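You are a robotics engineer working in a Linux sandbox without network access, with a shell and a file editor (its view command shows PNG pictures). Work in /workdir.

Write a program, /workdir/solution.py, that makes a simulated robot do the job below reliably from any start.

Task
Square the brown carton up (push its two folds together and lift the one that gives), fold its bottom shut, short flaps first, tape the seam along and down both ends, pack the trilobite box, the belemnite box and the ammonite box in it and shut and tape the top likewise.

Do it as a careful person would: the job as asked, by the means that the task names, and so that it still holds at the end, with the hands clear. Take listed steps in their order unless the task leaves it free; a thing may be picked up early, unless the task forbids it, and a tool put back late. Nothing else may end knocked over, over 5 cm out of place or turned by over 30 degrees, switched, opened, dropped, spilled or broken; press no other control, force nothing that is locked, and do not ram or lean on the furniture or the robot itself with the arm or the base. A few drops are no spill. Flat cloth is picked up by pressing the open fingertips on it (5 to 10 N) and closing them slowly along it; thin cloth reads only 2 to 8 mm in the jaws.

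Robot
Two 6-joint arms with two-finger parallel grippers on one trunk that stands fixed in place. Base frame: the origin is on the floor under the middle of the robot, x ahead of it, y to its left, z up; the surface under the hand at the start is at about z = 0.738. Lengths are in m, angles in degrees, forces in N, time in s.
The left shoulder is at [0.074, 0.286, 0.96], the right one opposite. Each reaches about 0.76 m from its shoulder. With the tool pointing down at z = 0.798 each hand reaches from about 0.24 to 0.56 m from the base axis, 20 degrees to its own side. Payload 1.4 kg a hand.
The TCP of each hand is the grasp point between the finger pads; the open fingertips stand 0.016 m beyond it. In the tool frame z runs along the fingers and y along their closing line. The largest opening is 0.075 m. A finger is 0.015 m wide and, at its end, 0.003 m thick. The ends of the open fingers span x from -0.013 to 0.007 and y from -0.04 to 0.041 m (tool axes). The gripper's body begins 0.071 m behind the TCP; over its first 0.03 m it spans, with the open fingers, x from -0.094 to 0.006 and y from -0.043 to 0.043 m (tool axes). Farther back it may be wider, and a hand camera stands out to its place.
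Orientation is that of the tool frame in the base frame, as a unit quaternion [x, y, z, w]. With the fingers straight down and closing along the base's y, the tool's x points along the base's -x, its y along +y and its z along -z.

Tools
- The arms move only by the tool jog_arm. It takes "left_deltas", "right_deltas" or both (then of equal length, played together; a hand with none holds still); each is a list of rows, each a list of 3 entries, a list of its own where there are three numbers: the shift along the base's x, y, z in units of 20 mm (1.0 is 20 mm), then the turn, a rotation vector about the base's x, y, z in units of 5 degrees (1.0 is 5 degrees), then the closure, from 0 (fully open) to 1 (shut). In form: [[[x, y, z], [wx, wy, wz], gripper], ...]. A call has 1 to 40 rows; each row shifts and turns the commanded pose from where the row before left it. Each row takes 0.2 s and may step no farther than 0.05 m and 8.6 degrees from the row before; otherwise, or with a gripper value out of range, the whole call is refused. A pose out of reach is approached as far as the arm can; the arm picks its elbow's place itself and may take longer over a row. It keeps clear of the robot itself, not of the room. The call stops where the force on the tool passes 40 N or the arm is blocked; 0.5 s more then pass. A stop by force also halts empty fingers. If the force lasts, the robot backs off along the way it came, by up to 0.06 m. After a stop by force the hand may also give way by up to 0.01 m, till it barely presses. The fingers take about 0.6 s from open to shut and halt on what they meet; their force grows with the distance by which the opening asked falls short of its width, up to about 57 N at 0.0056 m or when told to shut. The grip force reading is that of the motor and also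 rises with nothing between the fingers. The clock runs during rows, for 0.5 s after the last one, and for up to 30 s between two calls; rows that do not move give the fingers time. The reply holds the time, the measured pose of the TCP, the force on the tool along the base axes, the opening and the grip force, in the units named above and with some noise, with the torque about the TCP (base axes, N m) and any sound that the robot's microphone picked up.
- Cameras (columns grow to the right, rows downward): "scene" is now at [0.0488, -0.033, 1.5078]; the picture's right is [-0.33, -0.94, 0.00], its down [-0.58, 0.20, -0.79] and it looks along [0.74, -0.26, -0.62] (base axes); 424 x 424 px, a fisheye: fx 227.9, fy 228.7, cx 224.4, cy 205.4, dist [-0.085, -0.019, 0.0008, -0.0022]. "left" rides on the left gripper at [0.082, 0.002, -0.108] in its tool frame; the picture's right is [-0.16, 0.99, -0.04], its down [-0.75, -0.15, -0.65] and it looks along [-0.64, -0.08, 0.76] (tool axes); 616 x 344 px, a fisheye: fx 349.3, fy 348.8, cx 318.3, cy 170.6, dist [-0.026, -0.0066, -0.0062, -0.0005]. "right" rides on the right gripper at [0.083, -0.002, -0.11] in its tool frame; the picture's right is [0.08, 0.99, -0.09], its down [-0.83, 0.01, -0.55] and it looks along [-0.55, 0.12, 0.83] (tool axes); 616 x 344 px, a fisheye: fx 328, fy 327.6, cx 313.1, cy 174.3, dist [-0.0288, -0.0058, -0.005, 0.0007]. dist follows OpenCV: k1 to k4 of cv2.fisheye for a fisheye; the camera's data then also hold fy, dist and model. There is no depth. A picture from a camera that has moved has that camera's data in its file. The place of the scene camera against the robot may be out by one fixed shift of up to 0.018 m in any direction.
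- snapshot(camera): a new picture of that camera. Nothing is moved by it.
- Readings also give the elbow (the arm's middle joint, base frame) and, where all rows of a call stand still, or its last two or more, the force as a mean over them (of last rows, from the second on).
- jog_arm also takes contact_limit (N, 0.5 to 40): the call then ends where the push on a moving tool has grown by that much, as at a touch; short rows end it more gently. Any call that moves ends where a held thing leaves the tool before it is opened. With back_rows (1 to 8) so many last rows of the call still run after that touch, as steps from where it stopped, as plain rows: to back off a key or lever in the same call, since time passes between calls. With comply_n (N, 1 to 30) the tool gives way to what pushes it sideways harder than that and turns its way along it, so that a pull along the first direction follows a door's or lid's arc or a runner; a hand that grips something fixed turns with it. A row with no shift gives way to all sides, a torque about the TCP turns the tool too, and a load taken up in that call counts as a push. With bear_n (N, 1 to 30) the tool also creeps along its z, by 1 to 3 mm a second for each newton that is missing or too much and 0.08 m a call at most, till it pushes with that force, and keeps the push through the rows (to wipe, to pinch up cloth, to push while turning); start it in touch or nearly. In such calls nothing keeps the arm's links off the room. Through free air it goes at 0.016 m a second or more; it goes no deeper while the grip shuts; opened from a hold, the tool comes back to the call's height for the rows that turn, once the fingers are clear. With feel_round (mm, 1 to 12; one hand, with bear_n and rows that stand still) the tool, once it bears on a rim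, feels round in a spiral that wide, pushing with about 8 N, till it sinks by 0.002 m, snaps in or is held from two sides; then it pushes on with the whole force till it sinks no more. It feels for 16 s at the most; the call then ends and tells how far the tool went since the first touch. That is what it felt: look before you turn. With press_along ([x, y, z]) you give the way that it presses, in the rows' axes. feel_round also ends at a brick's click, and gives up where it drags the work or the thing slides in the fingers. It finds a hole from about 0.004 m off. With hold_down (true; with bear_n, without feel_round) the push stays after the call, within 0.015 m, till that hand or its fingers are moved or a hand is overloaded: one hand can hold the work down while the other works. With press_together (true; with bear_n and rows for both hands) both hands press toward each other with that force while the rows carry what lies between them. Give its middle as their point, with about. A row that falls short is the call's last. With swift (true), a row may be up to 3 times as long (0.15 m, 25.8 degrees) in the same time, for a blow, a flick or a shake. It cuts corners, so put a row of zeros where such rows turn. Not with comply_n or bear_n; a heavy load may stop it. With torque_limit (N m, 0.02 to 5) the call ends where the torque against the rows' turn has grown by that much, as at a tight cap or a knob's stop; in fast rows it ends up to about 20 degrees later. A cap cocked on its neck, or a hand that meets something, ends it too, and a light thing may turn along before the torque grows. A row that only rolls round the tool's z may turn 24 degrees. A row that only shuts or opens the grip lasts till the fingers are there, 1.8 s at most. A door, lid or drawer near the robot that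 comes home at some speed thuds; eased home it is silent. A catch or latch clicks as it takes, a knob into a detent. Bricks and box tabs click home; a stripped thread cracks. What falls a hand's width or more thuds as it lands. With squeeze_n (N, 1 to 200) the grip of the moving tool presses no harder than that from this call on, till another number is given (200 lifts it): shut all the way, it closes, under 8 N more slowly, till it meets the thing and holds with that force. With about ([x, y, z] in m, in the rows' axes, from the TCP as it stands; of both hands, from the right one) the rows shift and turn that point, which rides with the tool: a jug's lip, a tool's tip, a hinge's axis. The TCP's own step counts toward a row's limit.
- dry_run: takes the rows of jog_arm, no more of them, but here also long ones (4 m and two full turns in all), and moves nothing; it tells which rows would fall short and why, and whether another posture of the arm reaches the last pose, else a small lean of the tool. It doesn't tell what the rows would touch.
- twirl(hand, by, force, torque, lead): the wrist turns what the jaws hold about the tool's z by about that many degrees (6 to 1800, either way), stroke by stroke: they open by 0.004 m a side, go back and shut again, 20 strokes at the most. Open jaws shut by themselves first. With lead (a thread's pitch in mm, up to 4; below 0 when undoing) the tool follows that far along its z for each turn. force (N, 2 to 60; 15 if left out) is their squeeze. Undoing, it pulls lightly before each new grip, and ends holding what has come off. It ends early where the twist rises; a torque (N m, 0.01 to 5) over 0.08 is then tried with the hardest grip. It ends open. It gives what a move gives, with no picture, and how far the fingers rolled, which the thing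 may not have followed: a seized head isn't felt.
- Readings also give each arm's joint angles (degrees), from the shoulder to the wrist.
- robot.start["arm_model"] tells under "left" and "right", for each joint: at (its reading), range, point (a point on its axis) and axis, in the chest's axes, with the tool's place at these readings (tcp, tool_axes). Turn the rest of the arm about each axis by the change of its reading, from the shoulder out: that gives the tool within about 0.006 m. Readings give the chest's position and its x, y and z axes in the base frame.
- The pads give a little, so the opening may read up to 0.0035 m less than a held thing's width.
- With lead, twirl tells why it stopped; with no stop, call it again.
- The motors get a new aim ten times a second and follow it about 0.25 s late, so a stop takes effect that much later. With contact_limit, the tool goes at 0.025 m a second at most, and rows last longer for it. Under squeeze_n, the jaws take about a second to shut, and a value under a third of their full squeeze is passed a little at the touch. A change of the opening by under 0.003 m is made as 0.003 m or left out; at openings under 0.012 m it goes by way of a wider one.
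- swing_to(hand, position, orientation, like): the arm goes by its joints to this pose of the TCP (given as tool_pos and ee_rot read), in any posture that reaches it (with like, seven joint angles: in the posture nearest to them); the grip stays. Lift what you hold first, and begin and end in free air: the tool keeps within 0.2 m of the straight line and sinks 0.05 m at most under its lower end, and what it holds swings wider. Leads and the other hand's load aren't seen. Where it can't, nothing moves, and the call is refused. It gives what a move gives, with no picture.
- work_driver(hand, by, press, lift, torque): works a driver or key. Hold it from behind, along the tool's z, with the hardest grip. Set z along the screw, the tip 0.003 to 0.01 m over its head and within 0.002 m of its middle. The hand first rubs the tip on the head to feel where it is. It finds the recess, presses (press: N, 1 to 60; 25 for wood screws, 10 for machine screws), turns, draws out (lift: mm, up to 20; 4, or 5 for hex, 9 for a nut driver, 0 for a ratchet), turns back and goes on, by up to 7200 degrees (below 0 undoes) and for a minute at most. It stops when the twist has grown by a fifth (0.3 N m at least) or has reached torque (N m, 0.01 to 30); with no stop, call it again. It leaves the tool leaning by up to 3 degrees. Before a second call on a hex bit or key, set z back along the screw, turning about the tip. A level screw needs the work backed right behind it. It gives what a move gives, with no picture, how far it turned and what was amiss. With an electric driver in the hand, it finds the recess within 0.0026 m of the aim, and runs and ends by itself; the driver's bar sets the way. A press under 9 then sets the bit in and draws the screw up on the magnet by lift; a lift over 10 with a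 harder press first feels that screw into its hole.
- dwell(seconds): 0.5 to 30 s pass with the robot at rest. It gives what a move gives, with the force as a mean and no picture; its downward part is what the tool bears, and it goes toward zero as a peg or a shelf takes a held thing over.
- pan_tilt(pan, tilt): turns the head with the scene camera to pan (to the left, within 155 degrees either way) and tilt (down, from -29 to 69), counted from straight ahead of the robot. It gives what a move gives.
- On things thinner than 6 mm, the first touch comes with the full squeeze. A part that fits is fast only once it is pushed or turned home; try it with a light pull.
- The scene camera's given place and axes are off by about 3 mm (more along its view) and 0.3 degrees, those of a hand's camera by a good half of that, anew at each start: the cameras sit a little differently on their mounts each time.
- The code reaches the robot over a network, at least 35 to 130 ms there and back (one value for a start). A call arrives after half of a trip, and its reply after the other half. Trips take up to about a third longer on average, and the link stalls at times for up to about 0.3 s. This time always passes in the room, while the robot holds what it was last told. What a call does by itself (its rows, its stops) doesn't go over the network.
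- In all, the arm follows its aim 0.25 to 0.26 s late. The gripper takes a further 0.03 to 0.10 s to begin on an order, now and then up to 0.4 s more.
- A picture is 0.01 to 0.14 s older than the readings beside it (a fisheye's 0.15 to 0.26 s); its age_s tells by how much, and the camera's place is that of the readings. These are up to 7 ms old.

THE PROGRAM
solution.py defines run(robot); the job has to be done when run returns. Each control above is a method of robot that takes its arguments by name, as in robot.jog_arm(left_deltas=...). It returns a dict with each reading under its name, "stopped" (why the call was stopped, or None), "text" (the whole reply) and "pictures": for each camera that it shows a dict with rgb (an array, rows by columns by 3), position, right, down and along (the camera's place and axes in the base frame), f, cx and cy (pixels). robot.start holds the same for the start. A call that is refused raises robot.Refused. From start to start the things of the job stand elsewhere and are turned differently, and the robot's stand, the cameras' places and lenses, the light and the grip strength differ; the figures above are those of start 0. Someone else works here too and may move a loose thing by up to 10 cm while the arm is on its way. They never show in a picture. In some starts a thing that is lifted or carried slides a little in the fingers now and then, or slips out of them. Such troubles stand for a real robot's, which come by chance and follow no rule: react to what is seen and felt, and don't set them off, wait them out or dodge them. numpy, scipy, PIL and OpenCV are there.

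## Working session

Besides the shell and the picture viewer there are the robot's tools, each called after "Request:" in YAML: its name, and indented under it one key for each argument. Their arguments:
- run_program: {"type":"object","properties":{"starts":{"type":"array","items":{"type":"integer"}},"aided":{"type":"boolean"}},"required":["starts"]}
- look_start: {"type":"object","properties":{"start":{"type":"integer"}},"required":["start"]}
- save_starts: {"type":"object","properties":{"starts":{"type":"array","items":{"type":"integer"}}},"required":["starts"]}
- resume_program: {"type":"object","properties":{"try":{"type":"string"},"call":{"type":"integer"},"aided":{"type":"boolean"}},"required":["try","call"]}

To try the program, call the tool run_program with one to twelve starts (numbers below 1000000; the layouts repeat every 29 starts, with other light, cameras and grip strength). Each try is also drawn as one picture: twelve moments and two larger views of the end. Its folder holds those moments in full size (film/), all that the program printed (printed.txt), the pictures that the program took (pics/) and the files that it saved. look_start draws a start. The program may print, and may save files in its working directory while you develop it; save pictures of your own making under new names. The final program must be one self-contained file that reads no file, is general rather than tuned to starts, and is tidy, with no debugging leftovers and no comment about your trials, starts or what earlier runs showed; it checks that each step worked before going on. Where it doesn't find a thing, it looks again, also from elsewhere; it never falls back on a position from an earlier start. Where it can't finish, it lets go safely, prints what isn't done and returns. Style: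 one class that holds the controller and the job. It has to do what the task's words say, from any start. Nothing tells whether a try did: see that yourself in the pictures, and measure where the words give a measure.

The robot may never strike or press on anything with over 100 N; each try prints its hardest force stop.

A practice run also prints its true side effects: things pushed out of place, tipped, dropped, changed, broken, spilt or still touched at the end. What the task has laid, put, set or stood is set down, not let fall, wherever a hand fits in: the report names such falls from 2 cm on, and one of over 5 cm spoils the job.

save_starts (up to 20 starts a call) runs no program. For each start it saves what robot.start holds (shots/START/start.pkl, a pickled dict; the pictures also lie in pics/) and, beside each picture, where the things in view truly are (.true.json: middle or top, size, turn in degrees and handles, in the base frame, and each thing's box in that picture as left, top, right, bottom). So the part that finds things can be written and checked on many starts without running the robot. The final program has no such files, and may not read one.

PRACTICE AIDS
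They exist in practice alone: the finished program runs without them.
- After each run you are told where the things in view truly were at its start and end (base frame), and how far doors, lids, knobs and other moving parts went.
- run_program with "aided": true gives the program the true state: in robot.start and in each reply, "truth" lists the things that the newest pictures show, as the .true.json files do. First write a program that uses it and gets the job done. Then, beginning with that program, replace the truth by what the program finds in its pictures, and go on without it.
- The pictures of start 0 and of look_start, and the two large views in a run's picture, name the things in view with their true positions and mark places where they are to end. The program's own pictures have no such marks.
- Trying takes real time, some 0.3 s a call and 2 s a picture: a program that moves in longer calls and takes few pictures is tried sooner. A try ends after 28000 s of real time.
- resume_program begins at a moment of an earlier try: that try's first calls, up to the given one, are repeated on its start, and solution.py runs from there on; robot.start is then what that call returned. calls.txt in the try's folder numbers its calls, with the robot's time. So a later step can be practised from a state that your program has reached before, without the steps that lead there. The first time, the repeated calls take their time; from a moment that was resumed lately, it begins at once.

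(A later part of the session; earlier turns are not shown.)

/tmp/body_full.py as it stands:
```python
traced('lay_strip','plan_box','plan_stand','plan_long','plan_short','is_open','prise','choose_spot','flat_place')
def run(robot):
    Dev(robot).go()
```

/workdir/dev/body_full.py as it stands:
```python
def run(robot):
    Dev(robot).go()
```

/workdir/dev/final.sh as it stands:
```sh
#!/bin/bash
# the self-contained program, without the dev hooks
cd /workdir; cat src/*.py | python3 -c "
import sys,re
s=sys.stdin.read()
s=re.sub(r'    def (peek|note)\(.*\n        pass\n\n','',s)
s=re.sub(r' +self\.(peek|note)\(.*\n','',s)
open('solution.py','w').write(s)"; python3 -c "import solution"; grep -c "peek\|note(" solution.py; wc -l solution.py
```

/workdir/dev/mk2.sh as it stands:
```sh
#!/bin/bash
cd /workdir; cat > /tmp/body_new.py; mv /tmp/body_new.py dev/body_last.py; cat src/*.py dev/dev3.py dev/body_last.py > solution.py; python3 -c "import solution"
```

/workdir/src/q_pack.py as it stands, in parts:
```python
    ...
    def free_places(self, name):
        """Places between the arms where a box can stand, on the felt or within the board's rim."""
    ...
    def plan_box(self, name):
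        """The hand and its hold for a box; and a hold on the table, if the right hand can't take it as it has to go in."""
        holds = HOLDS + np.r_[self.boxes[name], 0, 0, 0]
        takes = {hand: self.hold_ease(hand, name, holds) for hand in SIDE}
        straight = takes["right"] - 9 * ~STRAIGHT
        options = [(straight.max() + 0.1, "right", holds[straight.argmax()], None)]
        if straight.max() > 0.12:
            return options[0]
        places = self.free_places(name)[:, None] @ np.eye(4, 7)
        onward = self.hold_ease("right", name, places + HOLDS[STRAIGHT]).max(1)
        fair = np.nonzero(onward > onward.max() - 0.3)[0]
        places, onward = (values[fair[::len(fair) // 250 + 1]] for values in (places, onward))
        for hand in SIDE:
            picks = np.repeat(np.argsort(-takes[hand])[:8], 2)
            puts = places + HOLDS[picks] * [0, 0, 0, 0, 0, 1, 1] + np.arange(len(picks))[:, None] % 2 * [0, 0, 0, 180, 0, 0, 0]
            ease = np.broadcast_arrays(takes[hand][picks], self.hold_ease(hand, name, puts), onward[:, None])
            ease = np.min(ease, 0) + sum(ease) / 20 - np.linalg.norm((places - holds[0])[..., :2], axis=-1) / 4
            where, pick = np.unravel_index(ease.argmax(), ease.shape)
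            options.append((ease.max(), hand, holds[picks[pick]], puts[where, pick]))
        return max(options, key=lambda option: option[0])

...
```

```bash
cd /workdir && cat src/n_look.py src/d_ways.py
```

```text
    # ------------------------------------------------------------------ sight

    def look(self, camera="scene"):
        if camera in SIDE:
            self.call("dwell", seconds=0.6)
        return self.prepare(camera, self.call("snapshot", camera=camera)["pictures"][camera])

    def prepare(self, camera, picture):
        """A view from where the camera truly is, in which the arms are marked."""
        view = dict(view_of(picture), camera=camera)
        if camera == "scene":
            view["mount"] = view["position"]
        else:
            p, axes = np.array(self.reading[camera + "_tool_pos"]), from_quaternion(self.reading[camera + "_ee_rot"])
            view["mount"], view["joints"] = ((view["position"] - p) @ axes, axes.T @ view["axes"]), self.joints(camera)
        self.set_camera(view)
        clear = 1 - silhouette(view, [(STAND[0] + y * Y, STAND[1], STAND[2] * [1, 0.1, 1])
                                      for y in np.arange(-0.42, 0.43, 0.07) if camera == "scene"])
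        for hand in SIDE:
            centres, radii = self.balls(hand, *self.pose(hand), self.width(hand))
            limbs = np.linspace(centres[-1], [centres[-5], shoulder(hand) - 0.06 * Z], 12).reshape(-1, 3)
            centres, radii = np.vstack([centres, limbs]), np.r_[radii, [0.038] * 24] + (0.005 if hand == camera else 0.012)
            ahead = (centres - view["position"]) @ view["axes"]
            for pixel, radius, q in zip(project(view, centres), radii, ahead):
                if q[2] > radius:
                    cv2.circle(clear, (int(pixel[0]), int(pixel[1])), int(view["focus"][0] * radius / np.linalg.norm(q)) + 1, 0, -1)
        view["clear"] = clear * (cv2.blur(view["rgb"].max(-1), (5, 5)) > 14)
        classify(view, self.table, self.brown, self.green)
        return view

    def set_camera(self, view):
        if view["camera"] == "scene":
            view["position"] = view["mount"] + self.sight
        else:
            p, axes = self.true_pose(view["camera"], view["joints"])
            view["position"], view["axes"] = p + axes @ (view["mount"][0] + self.bracket[view["camera"]]), axes @ view["mount"][1]
        return view

    def places(self, step=0.02, turns=range(0, 360, 15), near=None, reach=0.13):
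        """Places to search: all over the table, or near one."""
        low, high = ([0.2, -0.85], [0.72, 0.42]) if near is None else (near[:2] - reach, near[:2] + reach)
        return grid(np.arange(low[0], high[0], step), np.arange(low[1], high[1], step), [self.table], turns)

    def table_top(self, view):
        """A map of how far the felt reaches, also under the things."""
        felt = sample(view["felt"] * view["clear"], project(view, MAP + self.table * Z)) > 0.5
        felt = cv2.medianBlur(felt.astype(np.uint8), 13)
        return cv2.fillConvexPoly(felt, cv2.convexHull(cv2.findNonZero(felt)), 1)

    def on_table(self, view, places):
        return places[on_map(cv2.erode(self.table_top(view), np.ones((13, 13))), places) > 0.5]

    def spot_flat(self, view):
        """The place of the flat carton's middle, and how well it matches."""
        places = self.on_table(view, self.places(0.02, range(-60, 120, 8)))
        place, score = home_in(view, [(view["card"], grid(np.linspace(-0.1, 0.1, 4), np.linspace(-0.155, 0.155, 5), [0.01])),
                                      (view["card"], border(0.104, 0.158, 0.01)), (view["felt"], border(0.134, 0.188))], places)
        return trace(view, place, 0.024), score

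    def spot_gun(self, view):
        """The place under the middle of the lying gun, and how well it matches."""
        thing, lift = np.max([view["card"], view["red"], view["glare"], (1 - view["felt"]) / 2], 0), GUN_HEIGHT * Z
        handle = HANDLE + lift + grid(np.linspace(-0.052, 0.045, 6), [0], [0.008])
        around = np.vstack([handle[:5] + 0.034 * Y, handle[:5] - 0.034 * Y, handle[:1] - 0.03 * X, ring(ROLL + lift, 0.09)[[2, 3, 7, 8]]])
        place, score = home_in(view, [(spread(view["red"], 3), handle), (thing, ring(ROLL + lift, 0.046)), (1 - thing, around)],
                               self.on_table(view, self.places(0.015, range(-180, 180, 10))))
        fitted = fit(view, (2 * thing - 1) * view["clear"], lambda p: gun_shape(p, 1), place, [0.004, 0.004, 0, 2])[0]
        return (fitted if np.linalg.norm(fitted[:2] - place[:2]) < 0.025 else place), score

    def spot_stray_gun(self, view, faces):
        """The same for a gun that rests in one of these ways where bare felt was seen before; and in which."""
        others = silhouette(view, sum((self.obstacles.get(name, []) for name in ("carton", *self.boxes)), []))
        free = self.bare * view["clear"] * (1 - spread(others, 9))
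        thing = np.max([view["card"], view["red"], view["glare"], ramp(view["tint"][..., 0], 0.2, 0.6) * (1 - view["felt"])], 0)
        weights = np.minimum(2 * thing - 1, free) * view["clear"]
        middle = ground(view, cv2.minMaxLoc(cv2.GaussianBlur((view["card"] + thing) * free, (0, 0), 8))[3], self.table + 0.04)
        guesses = []
        for face in faces:
            for way in range(0, 360, 45):
                place, score = fit(view, weights, lambda p: gun_shape(p, face, GUN + PLATE),
                                   np.r_[(middle - rot("z", way) @ RESTS[face][0] @ ROLL)[:2], self.table, way], [0.016, 0.016, 0, 16])
                guesses.append((place, score + cv2.mean(view["red"] * free, silhouette(view, gun_shape(place, face, GUN[:1])))[0] / 10, face))
        place, score, face = max(guesses, key=lambda guess: guess[1])
        return place, score / 2 + cv2.mean(weights / 2 + view["card"] * free / 3, silhouette(view, gun_shape(place, face)))[0], face

    def spot_hub(self, view):
        """The gun on its proper face in a view from close by, by its red handle and its red hub."""
        handle, hub = HANDLE + grid(np.linspace(-0.02, 0.055, 5), [0], [GUN_HEIGHT + 0.014]), ROLL + (GUN_HEIGHT + 0.026) * Z
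        red = np.maximum(view["red"], view["glare"])
        place, score = home_in(view, [(red, handle), (red, ring(hub, 0.027)), (1 - view["red"], ring(hub, 0.047)),
                                      (1 - red, np.vstack([handle[:4] + 0.022 * Y, handle[:4] - 0.022 * Y, ring(hub, 0.066)]))],
                               self.places(0.008, self.gun[3] + np.arange(-25, 26, 5), self.gun, 0.05))
        return fit(view, (red + view["red"] / 2 - 0.75) * view["clear"], lambda p: gun_shape(p, 1, RED_PARTS), place, [0.002, 0.002, 0, 1])[0], score

    def spot_leaflet(self, view):
        across, felt = np.linspace(-0.195, 0.195, 9), view["felt"]
        others = spread(silhouette(view, self.obstacles["carton"] + self.obstacles["gun"] + self.obstacles["board"]), 3)
        return home_in(dict(view, clear=view["clear"] * (1 - others)),
                       [(1 - felt, grid([0.005], across, [0.008])), (1 - felt, grid([0.03], across, [0.09])),
                        (felt, grid([-0.009], across, [0])), (felt, grid([-0.02, 0, 0.02], [-0.235, 0.235], [0]))],
                       grid(np.arange(0.44, 0.86, 0.007), np.arange(-0.55, 0.2, 0.025), [self.table], range(-36, 37, 4)))

    def spot_board(self, view):
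        lids = np.array(list(self.boxes.values()))[:, :2]
        start = np.r_[lids.mean(0), self.table, heading(np.linalg.svd(lids - lids.mean(0))[2][1])]
        others = silhouette(view, sum((self.obstacles[name] for name in ("carton", *self.boxes)), []))
        return home_in(dict(view, clear=view["clear"] * (1 - others)),
                       [(1 - view["felt"], border(0.055, 0.133, 0.01)), (view["felt"], border(0.074, 0.152))],
                       self.places(0.006, start[3] + np.arange(-15, 16, 3), start, 0.02))[0]

    def spot_clutter(self, view):
        """Boxes around what else lies there with felt all round it."""
        known = spread(silhouette(view, sum((self.obstacles[name] for name in ("carton", "gun", "leaflet", "board", *self.boxes)), [])), 11)
        other = sample((1 - view["felt"]) * view["clear"] * (1 - known), project(view, MAP + (self.table + 0.02) * Z)) > 0.6
        other = cv2.morphologyEx(cv2.medianBlur(other * self.table_top(view), 5), cv2.MORPH_OPEN, np.ones((9, 9)))
        boxes = []
        for contour in cv2.findContours(other.T.copy(), cv2.RETR_EXTERNAL, cv2.CHAIN_APPROX_NONE)[0]:
            middle, size, turn = cv2.minAreaRect(contour)
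            place, half = np.r_[MAP[0, 0, :2] + np.array(middle) * CELL, self.table + 0.02, turn], np.array(size) * CELL / 2
            if sample(view["felt"], project(view, at(place, border(*half + 0.015)))).mean() > 0.7 and half.max() < 0.2:
                boxes += placed(place, [(TCP, np.eye(3), np.r_[half, 0.02])])
        return boxes

    def spot_boxes(self, view, centre, reach, step):
        """The places of the lids at this height, by the boxes' names."""
        found, best = {}, {name: 0.45 * np.linalg.norm(colour) for name, colour in SPECIMENS.items()}
        for place, tint in labels(view, centre, reach, step):
            likeness = {name: tint @ unit(colour) for name, colour in SPECIMENS.items()}
            name = max(likeness, key=likeness.get)
            if likeness[name] > max(best[name], 0.7 * np.linalg.norm(tint)):
                found[name], best[name] = place, likeness[name]
        return found

    def spot_fallen_box(self, view, name, places):
        """The place of a box on whichever face, by its colour and as if it stood upright; or None."""
        colour = paint(view["tint"], name)
        size = int(0.035 * view["focus"][0] / np.linalg.norm(places.mean(0)[:3] - view["position"]))
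        colour = cv2.morphologyEx(cv2.morphologyEx(colour, cv2.MORPH_OPEN, np.ones((3, 3))), cv2.MORPH_CLOSE, np.ones((size | 1,) * 2))
        places = places[self.room(places, np.array([0.02 * Z]), name, "board")[0] > 0.005]
        start = search(view, [(colour, ring(0.025 * Z, 0.02)), (colour, ring(0.025 * Z, 0.008))], places)[0]
        start[2] += BOARD_HEIGHT * (box_distance(start[:3] + 0.005 * Z, self.obstacles["board"][0]) < 0)
        weights, guesses = (2 * colour - 1) * view["clear"], []
        for shape in ([(half * Z, np.eye(3), half)] for half in BOX_RESTS):
            for turn in (0, 60, 120):
                place = fit(view, weights, lambda p: placed(p, shape), start + [0, 0, 0, turn], [0.008, 0.008, 0, 16])[0]
                guesses.append((weights[silhouette(view, placed(place, shape)) > 0], place + [0, 0, BOX_HEIGHT, 0]))
        covered, place = max(guesses, key=lambda guess: guess[0].sum())
        self.note("fallen", place, covered.mean())
        return place if covered.sum() > 0.3 * covered.size else None

    def vantages(self, hand, target, count):
        """Poses, as unlike as may be, from which a hand's camera overlooks a target."""
        for steep, near in ((0.72, 0.32), (0.64, 0.35), (0.56, 0.38), (0.48, 0.44), (0.4, 0.55)):
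            stances = np.vstack([STANCES[STANCES @ GAZE @ Z < -steep]] * 2)
            poses = target - stances @ CAMERA - stances @ GAZE * np.repeat([near, near + 0.09], len(stances) // 2)[:, None]
            q = inverse(hand, poses, stances)
            able = np.nonzero((joint_margin(q) > 10) & (np.abs(q[:, [0, 5]]).max(1) < 65))[0]
            if len(able) > 40:
                break
        ease = self.ease(hand, poses[able] - 0.03 * Z, stances[able], TCP, (), opening=OPENING)
        able = able[ease > ease.max() - 0.1]
        unlike = np.linalg.norm((q[able, None] - q[able]) * [1, 1, 1, 1, 1, 0.3], axis=-1)
        picks = [unlike.sum(1).argmax()]
        while len(picks) < count:
            picks.append(unlike[picks].min(0).argmax())
        return [(poses[i], stances[i]) for i in sorted(able[picks], key=lambda i: q[i, 4])]

    def calibrate(self, views, place):
        """Find the errors of both arms and of the scene camera from their views of the flat carton; False if too few show it."""
        spreads = np.r_[0.02, 0.02, 0.01, 3, [0.008] * 3, ([0.8, 0.7, 0.7, 4, 1.2, 2] + [0.002] * 3 + [0.0013] * 3) * 2]

        def misfit(guess):
            values, misfits = guess * spreads, [guess]
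            self.carton, self.sight = place + values[:4], values[4:7]
            for hand, own in zip(SIDE, values[7:].reshape(2, 12)):
                home = shoulder(hand) + 0.25 * X
                self.offset[hand], self.shift[hand], self.bracket[hand] = own[:6], TCP, own[9:]
                self.shift[hand] = own[6:9] + home - self.true_pose(hand, inverse(hand, home, DOWN))[0]
            for view, position, axes, firmness in fixes:
                self.set_camera(view)
                off = at(self.carton - [0, 0, 0, place[3]], position - place[:3]) - view["position"]
                misfits.append(firmness @ np.r_[off * 1000, turn_of(rot("z", values[3]) @ axes @ view["axes"].T)])
            return np.concatenate(misfits)

        guess = np.zeros(len(spreads))
        for reach in (0.064, 0.024):
            fixes = [(view, resect(self.set_camera(view), place, trace(view, place + (guess * spreads)[:4], reach))) for view in views]
            fixes = [(view, *fix) for view, fix in fixes if fix]
            guess = least_squares(misfit, guess, loss="soft_l1", f_scale=2.5, max_nfev=8, ftol=1e-3).x
        fair = np.abs(misfit(guess)[len(guess):]).reshape(-1, 6).max(1) < 6
        cameras = [fix[0]["camera"] for fix, fits in zip(fixes, fair) if fits]
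        self.table, self.aim = self.carton[2], {hand: (*self.pose(hand), TCP, TIP) for hand in SIDE}
        return "scene" in cameras and min(map(cameras.count, SIDE)) > 2

    def take_stock(self, view):
        """Note where the things and the free felt are; False if something isn't seen."""
        place, score = self.spot_flat(view)
        gun, gun_score = self.spot_gun(view)
        boxes = self.spot_boxes(view, np.array([0.45, 0.0, self.table + BOARD_HEIGHT + BOX_HEIGHT]), 0.45, 0.0015)
        if score < 0 or gun_score < 0.4 or len(boxes) < len(SPECIMENS):
            return False
        red, self.light, blue = np.median(sample(view["tint"], project(view, at(place, border(0.08, 0.12)))), 0)
        self.brown, self.green = red - blue, view["green"]
        classify(view, self.table, self.brown, self.green)
        self.set_carton(place)
        self.set_gun(gun, 1)
        for name, lid in boxes.items():
            self.set_box(name, lid)
        self.obstacles.update(table=placed([0, 0, self.table, 0], TABLE), board=placed(self.spot_board(view), BOARD))
        self.obstacles["leaflet"] = placed(self.spot_leaflet(view)[0], LEAFLET)
        self.obstacles["clutter"] = self.spot_clutter(view)
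        movable = spread(silhouette(view, self.obstacles["carton"] + self.obstacles["gun"]
                                    + placed(gun, [([0.11, -0.03, 0.03], np.eye(3), [0.045, 0.03, 0.03])])), 7)
        self.backdrop = spread((view["card"] > 0.3) * (1 - movable), 7)
        pixels = np.indices(movable.shape)[::-1].transpose(1, 2, 0)
        fixed = (view["felt"] < 0.2) * view["clear"] * (1 - movable) + (on_map(self.table_top(view), ground(view, pixels, self.table)) < 1)
        self.bare = 1 - spread(cv2.medianBlur((fixed > 0).astype(np.uint8), 3), 3)
        felt = sample(np.maximum(view["felt"] * view["clear"], movable), project(view, MAP + self.table * Z)) > 0.2
        felt = cv2.medianBlur(felt.astype(np.uint8), 5)
        self.felt = (cv2.distanceTransform(felt, cv2.DIST_L2, 5) - cv2.distanceTransform(1 - felt, cv2.DIST_L2, 5)) * CELL
        return True

    def survey(self):
        """Find the things, and tie both arms and the scene camera to the flat carton."""
        for more, (pan, tilt) in enumerate(((-20, 58), (-10, 62), (-30, 54), (-15, 50))):
            self.rest(*SIDE, out=80 + 4 * more)
            self.call("pan_tilt", pan=pan, tilt=tilt)
            views = [self.look()]
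            if not self.take_stock(views[0]):
                continue
            place = self.carton
            for hand in SIDE:
                for pose in self.vantages(hand, place[:3], 4 + more):
                    self.travel({hand: pose}, TCP)
                    views.append(self.look(hand))
                self.rest(hand)
            if any(self.calibrate(views, place - [0, 0, 0, turn]) for turn in (0, 180)):
                place = self.carton
                if self.take_stock(views[0]):
                    return self.set_carton(place)
        raise Trouble("the carton, the boxes and the tape gun were not all found")

    def set_carton(self, place, **changes):
        self.carton, self.form = np.array(place, float), self.form._replace(**changes)
        self.obstacles["carton"] = placed(self.carton, carton_shape(self.form))

    def set_gun(self, place, face):
        self.gun, self.face, self.obstacles["gun"] = place, face, gun_shape(place, face)

    def set_box(self, name, place):
        self.boxes[name], self.obstacles[name] = place, placed(place, BOX)

    def match(self, view, place, form):
        """The place and form, near these, in which the carton fits the card in a scene view, and how well."""
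        others = sum((self.obstacles.get(name, []) for name in ("gun", "board", *self.boxes)), [])
        weights = np.minimum(2 * view["card"] - 1, 1 - self.backdrop) * view["clear"] * (1 - spread(silhouette(view, others), 5))
        found = np.r_[place, form.skew]
        for _ in range(4):
            before = found
            found, quality = fit(view, weights, lambda p: placed(p, carton_shape(form._replace(skew=p[4]))), before,
                                 [0.008, 0.008, 0, 4, 8 * shears(form)])
            if apart(found - before) < 0.01:
                break
        return found[:4], form._replace(skew=found[4]), quality

    def track(self, view=None, **changes):
        """Look where the carton is, with these changes to its form; return how far that is from where it was thought to be."""
        before = self.carton
        self.set_carton(before, **changes)
        place, form, quality = self.match(view or self.look(), before, self.form)
        if quality > 0.45:
            self.set_carton(place, skew=form.skew)
        return apart(self.carton - before)

    def is_open(self, view):
        """Whether one looks into the standing carton, which is darker deep inside than card that faces up."""
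        mouth = at(self.carton, grid([-0.05, -0.04, -0.03], np.linspace(-0.07, 0.07, 9), [self.form.rim + FLAP]))
        return np.median(sample(view["tint"], project(view, mouth))) < self.light - 0.42

    def stripe(self, view, line):
        """How much the carton differs in tint from the card on either side, at those points of a line that are in view."""
        pixels = project(view, at(self.carton, line + grid([-0.006, 0.006, -0.048, -0.04, 0.04, 0.048], [0], [0])[:, None]))
        middle, *sides = sample(cv2.blur(view["tint"], (3, 3)), pixels).reshape(3, 2, -1, 3).mean(1)
        seen = sample(view["clear"], pixels).reshape(3, 2, -1).min(1) > 0.5
        return np.where(seen[1:], np.linalg.norm(middle - sides, axis=-1), np.inf).min(0)[seen[0] & seen[1:].any(0)]

    def room(self, places, outline, *skip):
        """How far an outline at these places stays from the other things, and how far within the felt."""
        points = at_all(places, outline)
        boxes = [box for name, own in self.obstacles.items() if name not in ("table", *skip) for box in own]
        outer, inner = (np.array([box_distance(points, (centre, axes, half * [1, 1, k])) for centre, axes, half in boxes]) for k in (1, 20))
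        return np.where(outer < 0, inner, outer).min((0, 2)), on_map(self.felt + 1, points).min(1) - 1
# Ways to hold and to press. The best place for the work, which both hands reach well (x, y, heading):
IDEAL = np.array([0.45, -0.2, 0, 10])
# Where the right hand reaches the gun however it is turned.
HANDY = np.array([0.37, -0.57])
# From this difference in tint on, the seam counts as taped.
TAPED = 0.2
# Where two fingertips squeeze the carton, by its posture or the height of its rim: half its size along x and y, height, force.
HUGS = {"flat": (0.095, 0.14, 0.011, 4), "lying": (0, LONG / 2 + CARD, 0.03, 3.5),
        UPENDED: (SHORT / 2 + CARD, LONG / 2 + CARD, 0.088, 3.5), UPRIGHT: (SHORT / 2 + CARD, LONG / 2 + CARD, 0.07, 6)}
# A squeezing hand's twist, pitch, lean and roll, and the share of the carton's turn that it leaves out.
SQUEEZES = np.vstack([grid(range(-45, 46, 15), [0], (27, 38, 50, 62), range(0, 360, 45), (0, 0.5)),
                      grid(range(-30, 31, 30), (-45, -25, 25), (27, 42), range(0, 360, 90), (0, 0.5))])
# A grip on the gun is the TCP in the gun's frame, the hand's lean lengthways, its tilt sideways and its roll.
TAPING = np.array([-0.047, HANDLE[1], -0.002, -24, 0, 180])
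CARRYING = np.array([[-0.062, HANDLE[1], -0.005, lean, 0, roll] for roll, leans in ((0, (-12, -24, -36)), (180, (-24, -8, 8, 24)))
                     for lean in leans])
# The lying gun is dragged by its handle or from behind its roller; the standing one by the top of its roll.
DRAGGING = {face: grid([turn[0] @ ROLL], [0], [0.07], range(-40, 41, 10), (-10, 0, 10), (0, 180)) if face > 1 else
            np.vstack([grid((-0.07, -0.125), [HANDLE[1]], [0.008], range(-56, 25, 16), range(-24, 25, 12), (0, 180)),
                       grid([0.125], [-0.042], [0.02], range(-8, 57, 16), range(-24, 25, 12), (15, 195))])
            for face, (turn, _) in RESTS.items()}
# The tool's axes in the gun's frame and the roller in the tool's frame; the gun sags a little in the taping grip.
TAPING_AXES = rot("y", TAPING[3]) @ DOWN @ rot("z", TAPING[5])
NOSE = (ROLLER + [-0.009, 0.003, -0.005] - TAPING[:3]) @ TAPING_AXES
# The way of a hand that raises the end of the gun's handle till it is in line with the fingers: along it, above it, lean.
HOIST = np.array([[-0.105, -0.004, -30], [-0.095, 0.05, -32], [-0.068, 0.1, -35], [-0.03, 0.147, -40], [-0.008, 0.167, -45]])
# The point on the sloping backs of the shut fingers that presses on a flap's edge, and the corner where they end.
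BACK, CORNER = np.array([[-0.025, 0, 0.001], [-0.012, 0, 0.016]])
# A hold on a box is the box's place, the hand's tilt sideways, its lean lengthways and how far from the middle it grips.
HOLDS = grid([0], [0], [0], (0, 180), (-24, -12, 0, 12, 24), (-53, -41, -29, -17, -5, 7, 19, 31, 43), (-0.016, 0))
STRAIGHT = (HOLDS[:, 4] == 0) & (HOLDS[:, 5] == -5) & (HOLDS[:, 6] < 0)
# The boxes go into the carton in a row: how far along it, and with which tilt.
SLOTS = (-0.055, -20), (0.055, 20), (0, 0)


def box_pose(hold, above=0.0):
    turn = rot("z", hold[..., 3]) @ rot("x", hold[..., 4])
    return hold[..., :3] + turn[..., 0] * hold[..., 6:] - 0.015 * turn[..., 2] + above * Z, turn @ rot("y", hold[..., 5]) @ DOWN


def squeeze_axes(side, twist, pitch, lean, roll=0):
    return rot("z", twist) @ rot("y", pitch) @ rot("x", side * lean) @ rot("z", roll) @ DOWN


def least(places, cost):
    return places[np.argmin(cost)]


def lack(value, wanted):
    return np.maximum(wanted - value, 0)
```

```bash
cd /workdir && dev/final.sh && python3 - <<'E'
import ast,re,collections
s=open('solution.py').read(); t=ast.parse(s)
names=collections.Counter(re.findall(r'[A-Za-z_]\w*',s))
defs=[]
for n in t.body:
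    if isinstance(n,ast.Assign):
        for x in ast.walk(n.targets[0]):
            if isinstance(x,ast.Name): defs.append(x.id)
    elif isinstance(n,(ast.FunctionDef,ast.ClassDef)):
        defs.append(n.name)
        if isinstance(n,ast.ClassDef): defs+=[m.name for m in n.body if isinstance(m,ast.FunctionDef)]
    elif isinstance(n,(ast.Import,ast.ImportFrom)): defs+=[(a.asname or a.name) for a in n.names]
print('unused',[d for d in defs if names[d]<2])
attrs=collections.Counter(re.findall(r'self\.(\w+)',s)); print('attrs once',[a for a,c in attrs.items() if c<2 and a not in defs])
L=[len(l) for l in s.splitlines()]; print({k:sum(l>k for l in L) for k in (100,120,130,140,150)})
print([n.name for n in t.body if isinstance(n,ast.ClassDef)], len([n for n in t.body if isinstance(n,ast.FunctionDef)]))
E
python3 -m pyflakes solution.py; python3 -m black --version; python3 -m ruff --version; python3 -m yapf --version; head -30 solution.py
```

```text
0
2084 solution.py
unused ['__init__']
attrs once []
{100: 359, 120: 129, 130: 48, 140: 12, 150: 3}
['Trouble', 'Slip', 'Packer'] 53
from collections import namedtuple
from contextlib import suppress
from functools import partial

import cv2
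import numpy as np
from scipy.optimize import least_squares

# The arms: lengths in m, angles in degrees, torques in N m.
SIDE = {"left": -1.0, "right": 1.0}
MATE = {"left": "right", "right": "left"}
UPPER_ARM, FOREARM, WRIST = 0.264, np.array([0.245, 0.0, 0.06]), 0.074
HAND = np.array([0.044, 0.0, 0.1663])
JOINT_LOW = np.array([-120, -40, 28, -85, 8, -116.0])
JOINT_HIGH = np.array([120, 112, 170, 85, 172, 116.0])
COMPLIANCE = np.array([0.72, 0.72, 0.72, 5.7, 5.7, 5.7])
FLEX = np.array([0.0, 0.06, 0.15, 0.45, 0.9, 0.9])
FRICTION = np.array([0.45, 1.1, 0.75, 0.75, 0.8, 0.6])
TIP = np.array([-0.003, 0.0, 0.016])
TCP = np.zeros(3)
CAMERA, GAZE = np.array([[0.082, 0.0, -0.109], [-0.582, 0.0, 0.813]])
OPENING = 0.075
X, Y, Z = np.eye(3)


def rot(axis, degrees):
    """Rotation matrix (or an array of them) about a coordinate axis."""
    c, s = np.cos(np.radians(degrees)), np.sin(np.radians(degrees))
    i = "xyz".index(axis)
    j, k = (i + 1) % 3, (i + 2) % 3
python3.13: No module named pyflakes
python3.13: No module named black
python3.13: No module named ruff
python3.13: No module named yapf
```

```bash
cd /workdir && python3 - <<'E'
import re
p='src/q_pack.py'; s=open(p).read()
old='''        if straight.max() > 0.12:
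            return options[0]
        places = self.free_places(name)[:, None] @ np.eye(4, 7)
'''
new='''        places = self.free_places(name)[:, None] @ np.eye(4, 7)
        if straight.max() > 0.12 or not len(places):
            return options[0]
'''
assert old in s; open(p,'w').write(s.replace(old,new))
E
dev/mk2.sh < dev/body_full.py
```

```text
(no output)
```

Request:
run_program:
  starts: [2901,2902,2903,2904,2908,2910,2911,2912,2913,2914,2915]
  aided: true

```text
start 2901: the program ran to its end; ended at 960 s after 554 calls; force stops 0; side effects: none; picture: runs/107_start2901/film.png
truly, at the start (base frame, m): brown carton middle [0.326, 0.002, 0.735], turned -89.0 degrees; trilobite box middle [0.413, 0.177, 0.759], turned 69.0 degrees; brown carton inside top [0.287, 0.001, 0.806], turned -89.0 degrees; belemnite box middle [0.506, 0.15, 0.759], turned 80.0 degrees; ammonite box middle [0.336, 0.209, 0.759], turned -120.0 degrees; brown carton front bottom flap middle [0.245, 0.0, 0.735], turned to 0.0 degrees (shut 90.0, open 0.0); brown carton left bottom flap middle [0.248, 0.03, 0.741], turned to 0.0 degrees (shut 90.0, open 0.0); brown carton left wall middle [0.325, 0.032, 0.741], turned to 2.0 degrees (shut 90.0, open 0.0); brown carton back bottom flap middle [0.249, -0.14, 0.743], turned to 0.0 degrees (shut 90.0, open 0.0); brown carton back wall middle [0.33, -0.138, 0.743], turned to 178.0 degrees (shut 90.0, open 0.0); brown carton left top flap middle [0.403, 0.034, 0.741], turned to 0.0 degrees (shut 90.0, open 0.0); brown carton front top flap middle [0.408, 0.004, 0.735], turned to 0.0 degrees (shut 90.0, open 0.0); brown carton back top flap middle [0.411, -0.136, 0.743], turned to 0.0 degrees (shut 90.0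, open 0.0); loan board middle [0.421, 0.18, 0.738], turned -106.0 degrees; carton leaflet middle [0.691, -0.106, 0.865], turned -87.0 degrees
truly, at the end (base frame, m): brown carton middle [0.533, -0.189, 0.78], turned -84.0 degrees; ammonite box middle [0.476, -0.199, 0.754], turned 12.0 degrees; red tape gun middle [0.405, -0.419, 0.762], turned -9.0 degrees; brown carton right top flap middle [0.467, -0.266, 0.822], turned to 90.0 degrees (shut 90.0, open 0.0); brown carton right wall middle [0.472, -0.301, 0.78], turned to 87.2 degrees (shut 90.0, open 0.0); brown carton back top flap middle [0.426, -0.207, 0.826], turned to 90.3 degrees (shut 90.0, open 0.0); brown carton back wall middle [0.39, -0.21, 0.78], turned to 92.8 degrees (shut 90.0, open 0.0); brown carton right bottom flap middle [0.467, -0.266, 0.738], turned to 89.7 degrees (shut 90.0, open 0.0); brown carton front top flap middle [0.497, -0.193, 0.826], turned to 90.3 degrees (shut 90.0, open 0.0); brown carton back bottom flap middle [0.426, -0.207, 0.735], turned to 90.0 degrees (shut 90.0, open 0.0); loan board middle [0.421, 0.18, 0.738], turned -106.0 degrees; brown carton left top flap middle [0.456, -0.134, 0.822], turned to 90.0 degrees (shut 90.0, open 0.0); polishing cloth middle [0.554, -0.671, 0.76], its own corners [[0.536, -0.658, 0.734], [0.585, -0.761, 0.741], [0.57, -0.609, 0.785], [0.563, -0.551, 0.734]], 19% lying open
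truly, parts that move: brown carton front bottom flap turns from 90 (shut) to 0 (open) degrees: 0 at the start, 0 to 90.4 on the way, 90 at the end; brown carton left bottom flap turns from 90 (shut) to 0 (open) degrees: 0 at the start, 0 to 108.4 on the way, 89.7 at the end; brown carton left wall turns from 90 (shut) to 0 (open) degrees: 2 at the start, 2 to 135 on the way, 87.2 at the end; brown carton back bottom flap turns from 90 (shut) to 0 (open) degrees: 0 at the start, -4.6 to 90.4 on the way, 90 at the end; brown carton back wall turns from 90 (shut) to 0 (open) degrees: 178 at the start, 45 to 178 on the way, 92.8 at the end; brown carton left top flap turns from 90 (shut) to 0 (open) degrees: 0 at the start, 0 to 108.5 on the way, 90 at the end; brown carton front top flap turns from 90 (shut) to 0 (open) degrees: 0 at the start, -3.7 to 90.4 on the way, 90.3 at the end; brown carton back top flap turns from 90 (shut) to 0 (open) degrees: 0 at the start, 0 to 90.4 on the way, 90.3 at the end

start 2902: the program ran to its end; ended at 1089 s after 617 calls; force stops 0; side effects: none; picture: runs/107_start2902/film.png
truly, at the start (base frame, m): brown carton middle [0.363, -0.082, 0.747], turned -69.0 degrees; trilobite box middle [0.529, 0.13, 0.772], turned -80.0 degrees; brown carton inside top [0.326, -0.096, 0.819], turned -69.0 degrees; belemnite box middle [0.454, 0.141, 0.772], turned 92.0 degrees; ammonite box middle [0.37, 0.155, 0.772], turned 78.0 degrees; brown carton left bottom flap middle [0.28, -0.081, 0.754], turned to 0.0 degrees (shut 90.0, open 0.0); brown carton front bottom flap middle [0.287, -0.11, 0.747], turned to 0.0 degrees (shut 90.0, open 0.0); brown carton left wall middle [0.352, -0.054, 0.754], turned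 to 2.0 degrees (shut 90.0, open 0.0); brown carton left top flap middle [0.425, -0.026, 0.754], turned to 0.0 degrees (shut 90.0, open 0.0); brown carton back bottom flap middle [0.337, -0.241, 0.756], turned to 0.0 degrees (shut 90.0, open 0.0); brown carton back wall middle [0.413, -0.213, 0.756], turned to 178.0 degrees (shut 90.0, open 0.0); brown carton front top flap middle [0.439, -0.053, 0.747], turned to 0.0 degrees (shut 90.0, open 0.0); brown carton back top flap middle [0.489, -0.184, 0.756], turned to 0.0 degrees (shut 90.0, open 0.0); loan board middle [0.446, 0.152, 0.752], turned 81.0 degrees; red tape gun middle [0.378, -0.459, 0.775], turned 23.0 degrees; carton leaflet middle [0.694, -0.262, 0.878], turned -94.0 degrees
truly, at the end (base frame, m): brown carton middle [0.525, -0.184, 0.793], turned -82.0 degrees; ammonite box middle [0.476, -0.198, 0.767], turned -170.0 degrees; red tape gun middle [0.378, -0.457, 0.775], turned 24.0 degrees; brown carton right top flap middle [0.463, -0.263, 0.835], turned to 90.0 degrees (shut 90.0, open 0.0); brown carton right wall middle [0.469, -0.299, 0.793], turned to 87.2 degrees (shut 90.0, open 0.0); brown carton back top flap middle [0.419, -0.206, 0.838], turned to 90.3 degrees (shut 90.0, open 0.0); brown carton back wall middle [0.384, -0.211, 0.793], turned to 92.8 degrees (shut 90.0, open 0.0); brown carton right bottom flap middle [0.463, -0.263, 0.751], turned to 89.7 degrees (shut 90.0, open 0.0); brown carton front top flap middle [0.49, -0.189, 0.838], turned to 90.3 degrees (shut 90.0, open 0.0); brown carton left top flap middle [0.447, -0.132, 0.835], turned to 90.0 degrees (shut 90.0, open 0.0); loan board middle [0.447, 0.152, 0.752], turned 81.0 degrees; polishing cloth middle [0.487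, -0.745, 0.773], its own corners [[0.472, -0.729, 0.747], [0.505, -0.838, 0.754], [0.512, -0.686, 0.798], [0.513, -0.628, 0.746]], 19% lying open; brown carton left wall middle [0.44, -0.097, 0.793], turned to 87.2 degrees (shut 90.0, open 0.0)
truly, parts that move: brown carton left bottom flap turns from 90 (shut) to 0 (open) degrees: 0 at the start, 0 to 111.7 on the way, 89.7 at the end; brown carton front bottom flap turns from 90 (shut) to 0 (open) degrees: 0 at the start, -0.8 to 90.4 on the way, 90 at the end; brown carton left wall turns from 90 (shut) to 0 (open) degrees: 2 at the start, 2 to 135 on the way, 87.2 at the end; brown carton left top flap turns from 90 (shut) to 0 (open) degrees: 0 at the start, 0 to 113.9 on the way, 90 at the end; brown carton back bottom flap turns from 90 (shut) to 0 (open) degrees: 0 at the start, -5.3 to 90.4 on the way, 90 at the end; brown carton back wall turns from 90 (shut) to 0 (open) degrees: 178 at the start, 45 to 178 on the way, 92.8 at the end; brown carton front top flap turns from 90 (shut) to 0 (open) degrees: 0 at the start, -2.8 to 90.4 on the way, 90.3 at the end; brown carton back top flap turns from 90 (shut) to 0 (open) degrees: 0 at the start, -7.5 to 90.4 on the way, 90.3 at the end

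start 2903: the program ran to its end; ended at 1128 s after 619 calls; force stops 0; side effects: none; picture: runs/107_start2903/film.png
truly, at the start (base frame, m): brown carton middle [0.498, -0.192, 0.733], turned -107.0 degrees; trilobite box middle [0.527, 0.188, 0.756], turned -54.0 degrees; brown carton inside top [0.461, -0.181, 0.805], turned -107.0 degrees; belemnite box middle [0.475, 0.028, 0.756], turned 168.0 degrees; ammonite box middle [0.489, 0.098, 0.756], turned 160.0 degrees; brown carton left bottom flap middle [0.433, -0.141, 0.739], turned to 0.0 degrees (shut 90.0, open 0.0); brown carton front bottom flap middle [0.421, -0.169, 0.733], turned to 0.0 degrees (shut 90.0, open 0.0); brown carton back bottom flap middle [0.38, -0.303, 0.742], turned to 0.0 degrees (shut 90.0, open 0.0); brown carton left wall middle [0.507, -0.164, 0.739], turned to 2.0 degrees (shut 90.0, open 0.0); brown carton right bottom flap middle [0.375, -0.333, 0.736], turned to -0.0 degrees (shut 90.0, open 0.0); brown carton back wall middle [0.458, -0.326, 0.742], turned to 178.0 degrees (shut 90.0, open 0.0); loan board middle [0.501, 0.108, 0.737], turned -18.0 degrees; brown carton left top flap middle [0.581, -0.186, 0.739], turned to 0.0 degrees (shut 90.0, open 0.0); brown carton front top flap middle [0.576, -0.216, 0.733], turned to 0.0 degrees (shut 90.0, open 0.0)
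truly, at the end (base frame, m): brown carton middle [0.561, -0.203, 0.779], turned -86.0 degrees; ammonite box middle [0.508, -0.207, 0.752], turned 5.0 degrees; brown carton right top flap middle [0.493, -0.274, 0.821], turned to 90.0 degrees (shut 90.0, open 0.0); brown carton right wall middle [0.496, -0.31, 0.779], turned to 89.2 degrees (shut 90.0, open 0.0); brown carton back top flap middle [0.453, -0.211, 0.824], turned to 90.3 degrees (shut 90.0, open 0.0); brown carton back wall middle [0.418, -0.214, 0.779], turned to 90.8 degrees (shut 90.0, open 0.0); red tape gun middle [0.496, -0.593, 0.76], turned -3.0 degrees; brown carton front top flap middle [0.525, -0.205, 0.824], turned to 90.3 degrees (shut 90.0, open 0.0); brown carton left top flap middle [0.485, -0.142, 0.821], turned to 90.0 degrees (shut 90.0, open 0.0); brown carton front bottom flap middle [0.525, -0.205, 0.733], turned to 90.0 degrees (shut 90.0, open 0.0)
truly, parts that move: brown carton left bottom flap turns from 90 (shut) to 0 (open) degrees: 0 at the start, 0 to 110.9 on the way, 89.7 at the end; brown carton front bottom flap turns from 90 (shut) to 0 (open) degrees: 0 at the start, -0.1 to 90.4 on the way, 90 at the end; brown carton back bottom flap turns from 90 (shut) to 0 (open) degrees: 0 at the start, -4.7 to 90.4 on the way, 90 at the end; brown carton left wall turns from 90 (shut) to 0 (open) degrees: 2 at the start, 2 to 135 on the way, 89.2 at the end; brown carton right bottom flap turns from 90 (shut) to 0 (open) degrees: -0 at the start, -0 to 116.3 on the way, 89.7 at the end; brown carton back wall turns from 90 (shut) to 0 (open) degrees: 178 at the start, 45 to 178 on the way, 90.8 at the end; brown carton left top flap turns from 90 (shut) to 0 (open) degrees: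 0 at the start, 0 to 112.6 on the way, 90 at the end; brown carton front top flap turns from 90 (shut) to 0 (open) degrees: 0 at the start, -4.2 to 90.4 on the way, 90.3 at the end

start 2904: the program ran to its end; ended at 1073 s after 596 calls; force stops 0; side effects: none; picture: runs/107_start2904/film.png
truly, at the start (base frame, m): brown carton middle [0.479, -0.183, 0.732], turned -72.0 degrees; trilobite box middle [0.557, 0.085, 0.755], turned -36.0 degrees; brown carton inside top [0.442, -0.195, 0.804], turned -72.0 degrees; belemnite box middle [0.585, 0.156, 0.755], turned 132.0 degrees; ammonite box middle [0.5, 0.021, 0.755], turned -113.0 degrees; brown carton left bottom flap middle [0.396, -0.178, 0.739], turned to 0.0 degrees (shut 90.0, open 0.0); brown carton front bottom flap middle [0.402, -0.208, 0.732], turned to 0.0 degrees (shut 90.0, open 0.0); brown carton left wall middle [0.47, -0.154, 0.739], turned to 2.0 degrees (shut 90.0, open 0.0); brown carton back bottom flap middle [0.445, -0.341, 0.741], turned to 0.0 degrees (shut 90.0, open 0.0); brown carton left top flap middle [0.544, -0.131, 0.739], turned to 0.0 degrees (shut 90.0, open 0.0); brown carton front top flap middle [0.557, -0.158, 0.732], turned to 0.0 degrees (shut 90.0, open 0.0); brown carton back wall middle [0.522, -0.316, 0.741], turned to 178.0 degrees (shut 90.0, open 0.0); brown carton back top flap middle [0.6, -0.291, 0.741], turned to 0.0 degrees (shut 90.0, open 0.0); loan board middle [0.55, 0.093, 0.736], turned -25.0 degrees
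truly, at the end (base frame, m): brown carton middle [0.575, -0.203, 0.778], turned -87.0 degrees; trilobite box middle [0.511, -0.147, 0.755], turned 4.0 degrees; ammonite box middle [0.514, -0.211, 0.751], turned 2.0 degrees; brown carton right top flap middle [0.505, -0.276, 0.82], turned to 90.0 degrees (shut 90.0, open 0.0); brown carton back top flap middle [0.467, -0.215, 0.823], turned to 90.3 degrees (shut 90.0, open 0.0); brown carton right wall middle [0.508, -0.312, 0.778], turned to 87.3 degrees (shut 90.0, open 0.0); brown carton back wall middle [0.432, -0.217, 0.778], turned to 92.7 degrees (shut 90.0, open 0.0); brown carton right bottom flap middle [0.505, -0.276, 0.736], turned to 89.7 degrees (shut 90.0, open 0.0); brown carton front top flap middle [0.539, -0.205, 0.823], turned to 90.3 degrees (shut 90.0, open 0.0); brown carton back bottom flap middle [0.467, -0.215, 0.732], turned to 90.0 degrees (shut 90.0, open 0.0); red tape gun middle [0.569, -0.559, 0.759], turned 14.0 degrees; brown carton left top flap middle [0.501, -0.144, 0.82], turned to 90.0 degrees (shut 90.0, open 0.0)
truly, parts that move: brown carton left bottom flap turns from 90 (shut) to 0 (open) degrees: 0 at the start, 0 to 110.5 on the way, 89.7 at the end; brown carton front bottom flap turns from 90 (shut) to 0 (open) degrees: 0 at the start, -0.1 to 90.4 on the way, 90 at the end; brown carton left wall turns from 90 (shut) to 0 (open) degrees: 2 at the start, 2 to 135 on the way, 87.3 at the end; brown carton back bottom flap turns from 90 (shut) to 0 (open) degrees: 0 at the start, -11.6 to 90.4 on the way, 90 at the end; brown carton left top flap turns from 90 (shut) to 0 (open) degrees: 0 at the start, 0 to 108.9 on the way, 90 at the end; brown carton front top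 flap turns from 90 (shut) to 0 (open) degrees: 0 at the start, -3.9 to 90.4 on the way, 90.3 at the end; brown carton back wall turns from 90 (shut) to 0 (open) degrees: 178 at the start, 45 to 178 on the way, 92.7 at the end; brown carton back top flap turns from 90 (shut) to 0 (open) degrees: 0 at the start, -7 to 90.4 on the way, 90.3 at the end

start 2908: the program ran to its end; ended at 966 s after 542 calls; force stops 0; side effects: none; picture: runs/107_start2908/film.png
truly, at the start (base frame, m): brown carton middle [0.375, -0.118, 0.742], turned -67.0 degrees; trilobite box middle [0.467, 0.108, 0.769], turned 96.0 degrees; brown carton inside top [0.339, -0.133, 0.814], turned -67.0 degrees; belemnite box middle [0.4, 0.119, 0.769], turned 92.0 degrees; ammonite box middle [0.32, 0.118, 0.769], turned 94.0 degrees; brown carton left bottom flap middle [0.292, -0.12, 0.749], turned to 0.0 degrees (shut 90.0, open 0.0); brown carton left wall middle [0.364, -0.09, 0.749], turned to 2.0 degrees (shut 90.0, open 0.0); brown carton front bottom flap middle [0.3, -0.149, 0.742], turned to 0.0 degrees (shut 90.0, open 0.0); brown carton left top flap middle [0.435, -0.06, 0.749], turned to 0.0 degrees (shut 90.0, open 0.0); brown carton front top flap middle [0.451, -0.087, 0.742], turned to 0.0 degrees (shut 90.0, open 0.0); brown carton back bottom flap middle [0.354, -0.278, 0.751], turned to 0.0 degrees (shut 90.0, open 0.0); brown carton back wall middle [0.429, -0.247, 0.751], turned to 178.0 degrees (shut 90.0, open 0.0); loan board middle [0.398, 0.111, 0.747], turned -87.0 degrees; brown carton back top flap middle [0.504, -0.216, 0.751], turned to 0.0 degrees (shut 90.0, open 0.0); red tape gun middle [0.401, -0.507, 0.77], turned 23.0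 degrees
truly, at the end (base frame, m): brown carton middle [0.529, -0.185, 0.788], turned -82.0 degrees; belemnite box middle [0.493, -0.257, 0.767], turned 9.0 degrees; ammonite box middle [0.481, -0.196, 0.763], turned -170.0 degrees; red tape gun middle [0.399, -0.509, 0.77], turned 23.0 degrees; brown carton right top flap middle [0.465, -0.263, 0.83], turned to 90.0 degrees (shut 90.0, open 0.0); brown carton right wall middle [0.472, -0.298, 0.788], turned to 87.2 degrees (shut 90.0, open 0.0); brown carton back top flap middle [0.423, -0.206, 0.833], turned to 90.3 degrees (shut 90.0, open 0.0); brown carton back wall middle [0.387, -0.21, 0.788], turned to 92.8 degrees (shut 90.0, open 0.0); brown carton front top flap middle [0.493, -0.189, 0.833], turned to 90.3 degrees (shut 90.0, open 0.0); brown carton left top flap middle [0.451, -0.132, 0.83], turned to 90.0 degrees (shut 90.0, open 0.0); loan board middle [0.398, 0.111, 0.747], turned -87.0 degrees; brown carton left wall middle [0.444, -0.097, 0.788], turned to 87.2 degrees (shut 90.0, open 0.0)
truly, parts that move: brown carton left bottom flap turns from 90 (shut) to 0 (open) degrees: 0 at the start, 0 to 111.8 on the way, 89.7 at the end; brown carton left wall turns from 90 (shut) to 0 (open) degrees: 2 at the start, 2 to 135 on the way, 87.2 at the end; brown carton front bottom flap turns from 90 (shut) to 0 (open) degrees: 0 at the start, -0.4 to 90.4 on the way, 90 at the end; brown carton left top flap turns from 90 (shut) to 0 (open) degrees: 0 at the start, 0 to 110 on the way, 90 at the end; brown carton front top flap turns from 90 (shut) to 0 (open) degrees: 0 at the start, -3.5 to 90.4 on the way, 90.3 at the end; brown carton back bottom flap turns from 90 (shut) to 0 (open) degrees: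 0 at the start, -2.8 to 90.4 on the way, 90 at the end; brown carton back wall turns from 90 (shut) to 0 (open) degrees: 178 at the start, 45 to 178 on the way, 92.8 at the end; brown carton back top flap turns from 90 (shut) to 0 (open) degrees: 0 at the start, -8.9 to 90.4 on the way, 90.3 at the end

start 2910: the program ran to its end; ended at 1000 s after 549 calls; force stops 0; side effects: none; picture: runs/107_start2910/film.png
truly, at the start (base frame, m): brown carton middle [0.409, -0.191, 0.743], turned -77.0 degrees; trilobite box middle [0.61, 0.071, 0.767], turned -76.0 degrees; brown carton inside top [0.37, -0.2, 0.814], turned -77.0 degrees; belemnite box middle [0.465, 0.027, 0.767], turned -174.0 degrees; ammonite box middle [0.545, 0.059, 0.767], turned 107.0 degrees; brown carton left bottom flap middle [0.327, -0.179, 0.749], turned to 0.0 degrees (shut 90.0, open 0.0); brown carton front bottom flap middle [0.33, -0.21, 0.743], turned to 0.0 degrees (shut 90.0, open 0.0); brown carton left wall middle [0.402, -0.162, 0.749], turned to 2.0 degrees (shut 90.0, open 0.0); brown carton back bottom flap middle [0.362, -0.346, 0.752], turned to 0.0 degrees (shut 90.0, open 0.0); brown carton back wall middle [0.441, -0.327, 0.752], turned to 178.0 degrees (shut 90.0, open 0.0); brown carton left top flap middle [0.477, -0.144, 0.749], turned to 0.0 degrees (shut 90.0, open 0.0); brown carton front top flap middle [0.488, -0.172, 0.743], turned to 0.0 degrees (shut 90.0, open 0.0); brown carton back top flap middle [0.52, -0.309, 0.752], turned to 0.0 degrees (shut 90.0, open 0.0); loan board middle [0.545, 0.059, 0.747], turned -69.0 degrees
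truly, at the end (base frame, m): brown carton middle [0.543, -0.21, 0.788], turned -84.0 degrees; ammonite box middle [0.492, -0.217, 0.763], turned 6.0 degrees; brown carton right top flap middle [0.477, -0.285, 0.83], turned to 90.0 degrees (shut 90.0, open 0.0); brown carton back top flap middle [0.436, -0.225, 0.834], turned to 90.3 degrees (shut 90.0, open 0.0); brown carton right wall middle [0.482, -0.321, 0.788], turned to 88.5 degrees (shut 90.0, open 0.0); brown carton back wall middle [0.4, -0.228, 0.788], turned to 91.5 degrees (shut 90.0, open 0.0); red tape gun middle [0.432, -0.598, 0.77], turned -10.0 degrees; brown carton front top flap middle [0.507, -0.214, 0.834], turned to 90.3 degrees (shut 90.0, open 0.0); brown carton left top flap middle [0.466, -0.153, 0.83], turned to 90.0 degrees (shut 90.0, open 0.0); brown carton left wall middle [0.461, -0.118, 0.788], turned to 88.5 degrees (shut 90.0, open 0.0)
truly, parts that move: brown carton left bottom flap turns from 90 (shut) to 0 (open) degrees: 0 at the start, 0 to 110 on the way, 89.7 at the end; brown carton front bottom flap turns from 90 (shut) to 0 (open) degrees: 0 at the start, 0 to 90.4 on the way, 90 at the end; brown carton left wall turns from 90 (shut) to 0 (open) degrees: 2 at the start, 2 to 135 on the way, 88.5 at the end; brown carton back bottom flap turns from 90 (shut) to 0 (open) degrees: 0 at the start, -11.8 to 90.4 on the way, 90 at the end; brown carton back wall turns from 90 (shut) to 0 (open) degrees: 178 at the start, 45 to 178 on the way, 91.5 at the end; brown carton left top flap turns from 90 (shut) to 0 (open) degrees: 0 at the start, 0 to 113.4 on the way, 90 at the end; brown carton front top flap turns from 90 (shut) to 0 (open) degrees: 0 at the start, -4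 to 90.4 on the way, 90.3 at the end; brown carton back top flap turns from 90 (shut) to 0 (open) degrees: 0 at the start, -10.7 to 90.4 on the way, 90.3 at the end

start 2911: the program ran to its end; ended at 964 s after 549 calls; force stops 0; side effects: none; picture: runs/107_start2911/film.png
truly, at the start (base frame, m): trilobite box middle [0.287, 0.093, 0.76], turned -77.0 degrees; brown carton inside top [0.379, -0.094, 0.806], turned -110.0 degrees; belemnite box middle [0.367, 0.122, 0.76], turned -37.0 degrees; ammonite box middle [0.451, 0.127, 0.76], turned -83.0 degrees; brown carton front bottom flap middle [0.34, -0.08, 0.735], turned to 0.0 degrees (shut 90.0, open 0.0); brown carton left bottom flap middle [0.354, -0.053, 0.741], turned to 0.0 degrees (shut 90.0, open 0.0); loan board middle [0.373, 0.118, 0.739], turned 104.0 degrees; brown carton back bottom flap middle [0.291, -0.211, 0.743], turned to 0.0 degrees (shut 90.0, open 0.0); brown carton left wall middle [0.426, -0.08, 0.741], turned to 2.0 degrees (shut 90.0, open 0.0); brown carton back wall middle [0.368, -0.239, 0.743], turned to 178.0 degrees (shut 90.0, open 0.0); brown carton left top flap middle [0.499, -0.106, 0.741], turned to 0.0 degrees (shut 90.0, open 0.0); brown carton front top flap middle [0.492, -0.136, 0.735], turned to 0.0 degrees (shut 90.0, open 0.0); brown carton back top flap middle [0.444, -0.267, 0.743], turned to 0.0 degrees (shut 90.0, open 0.0)
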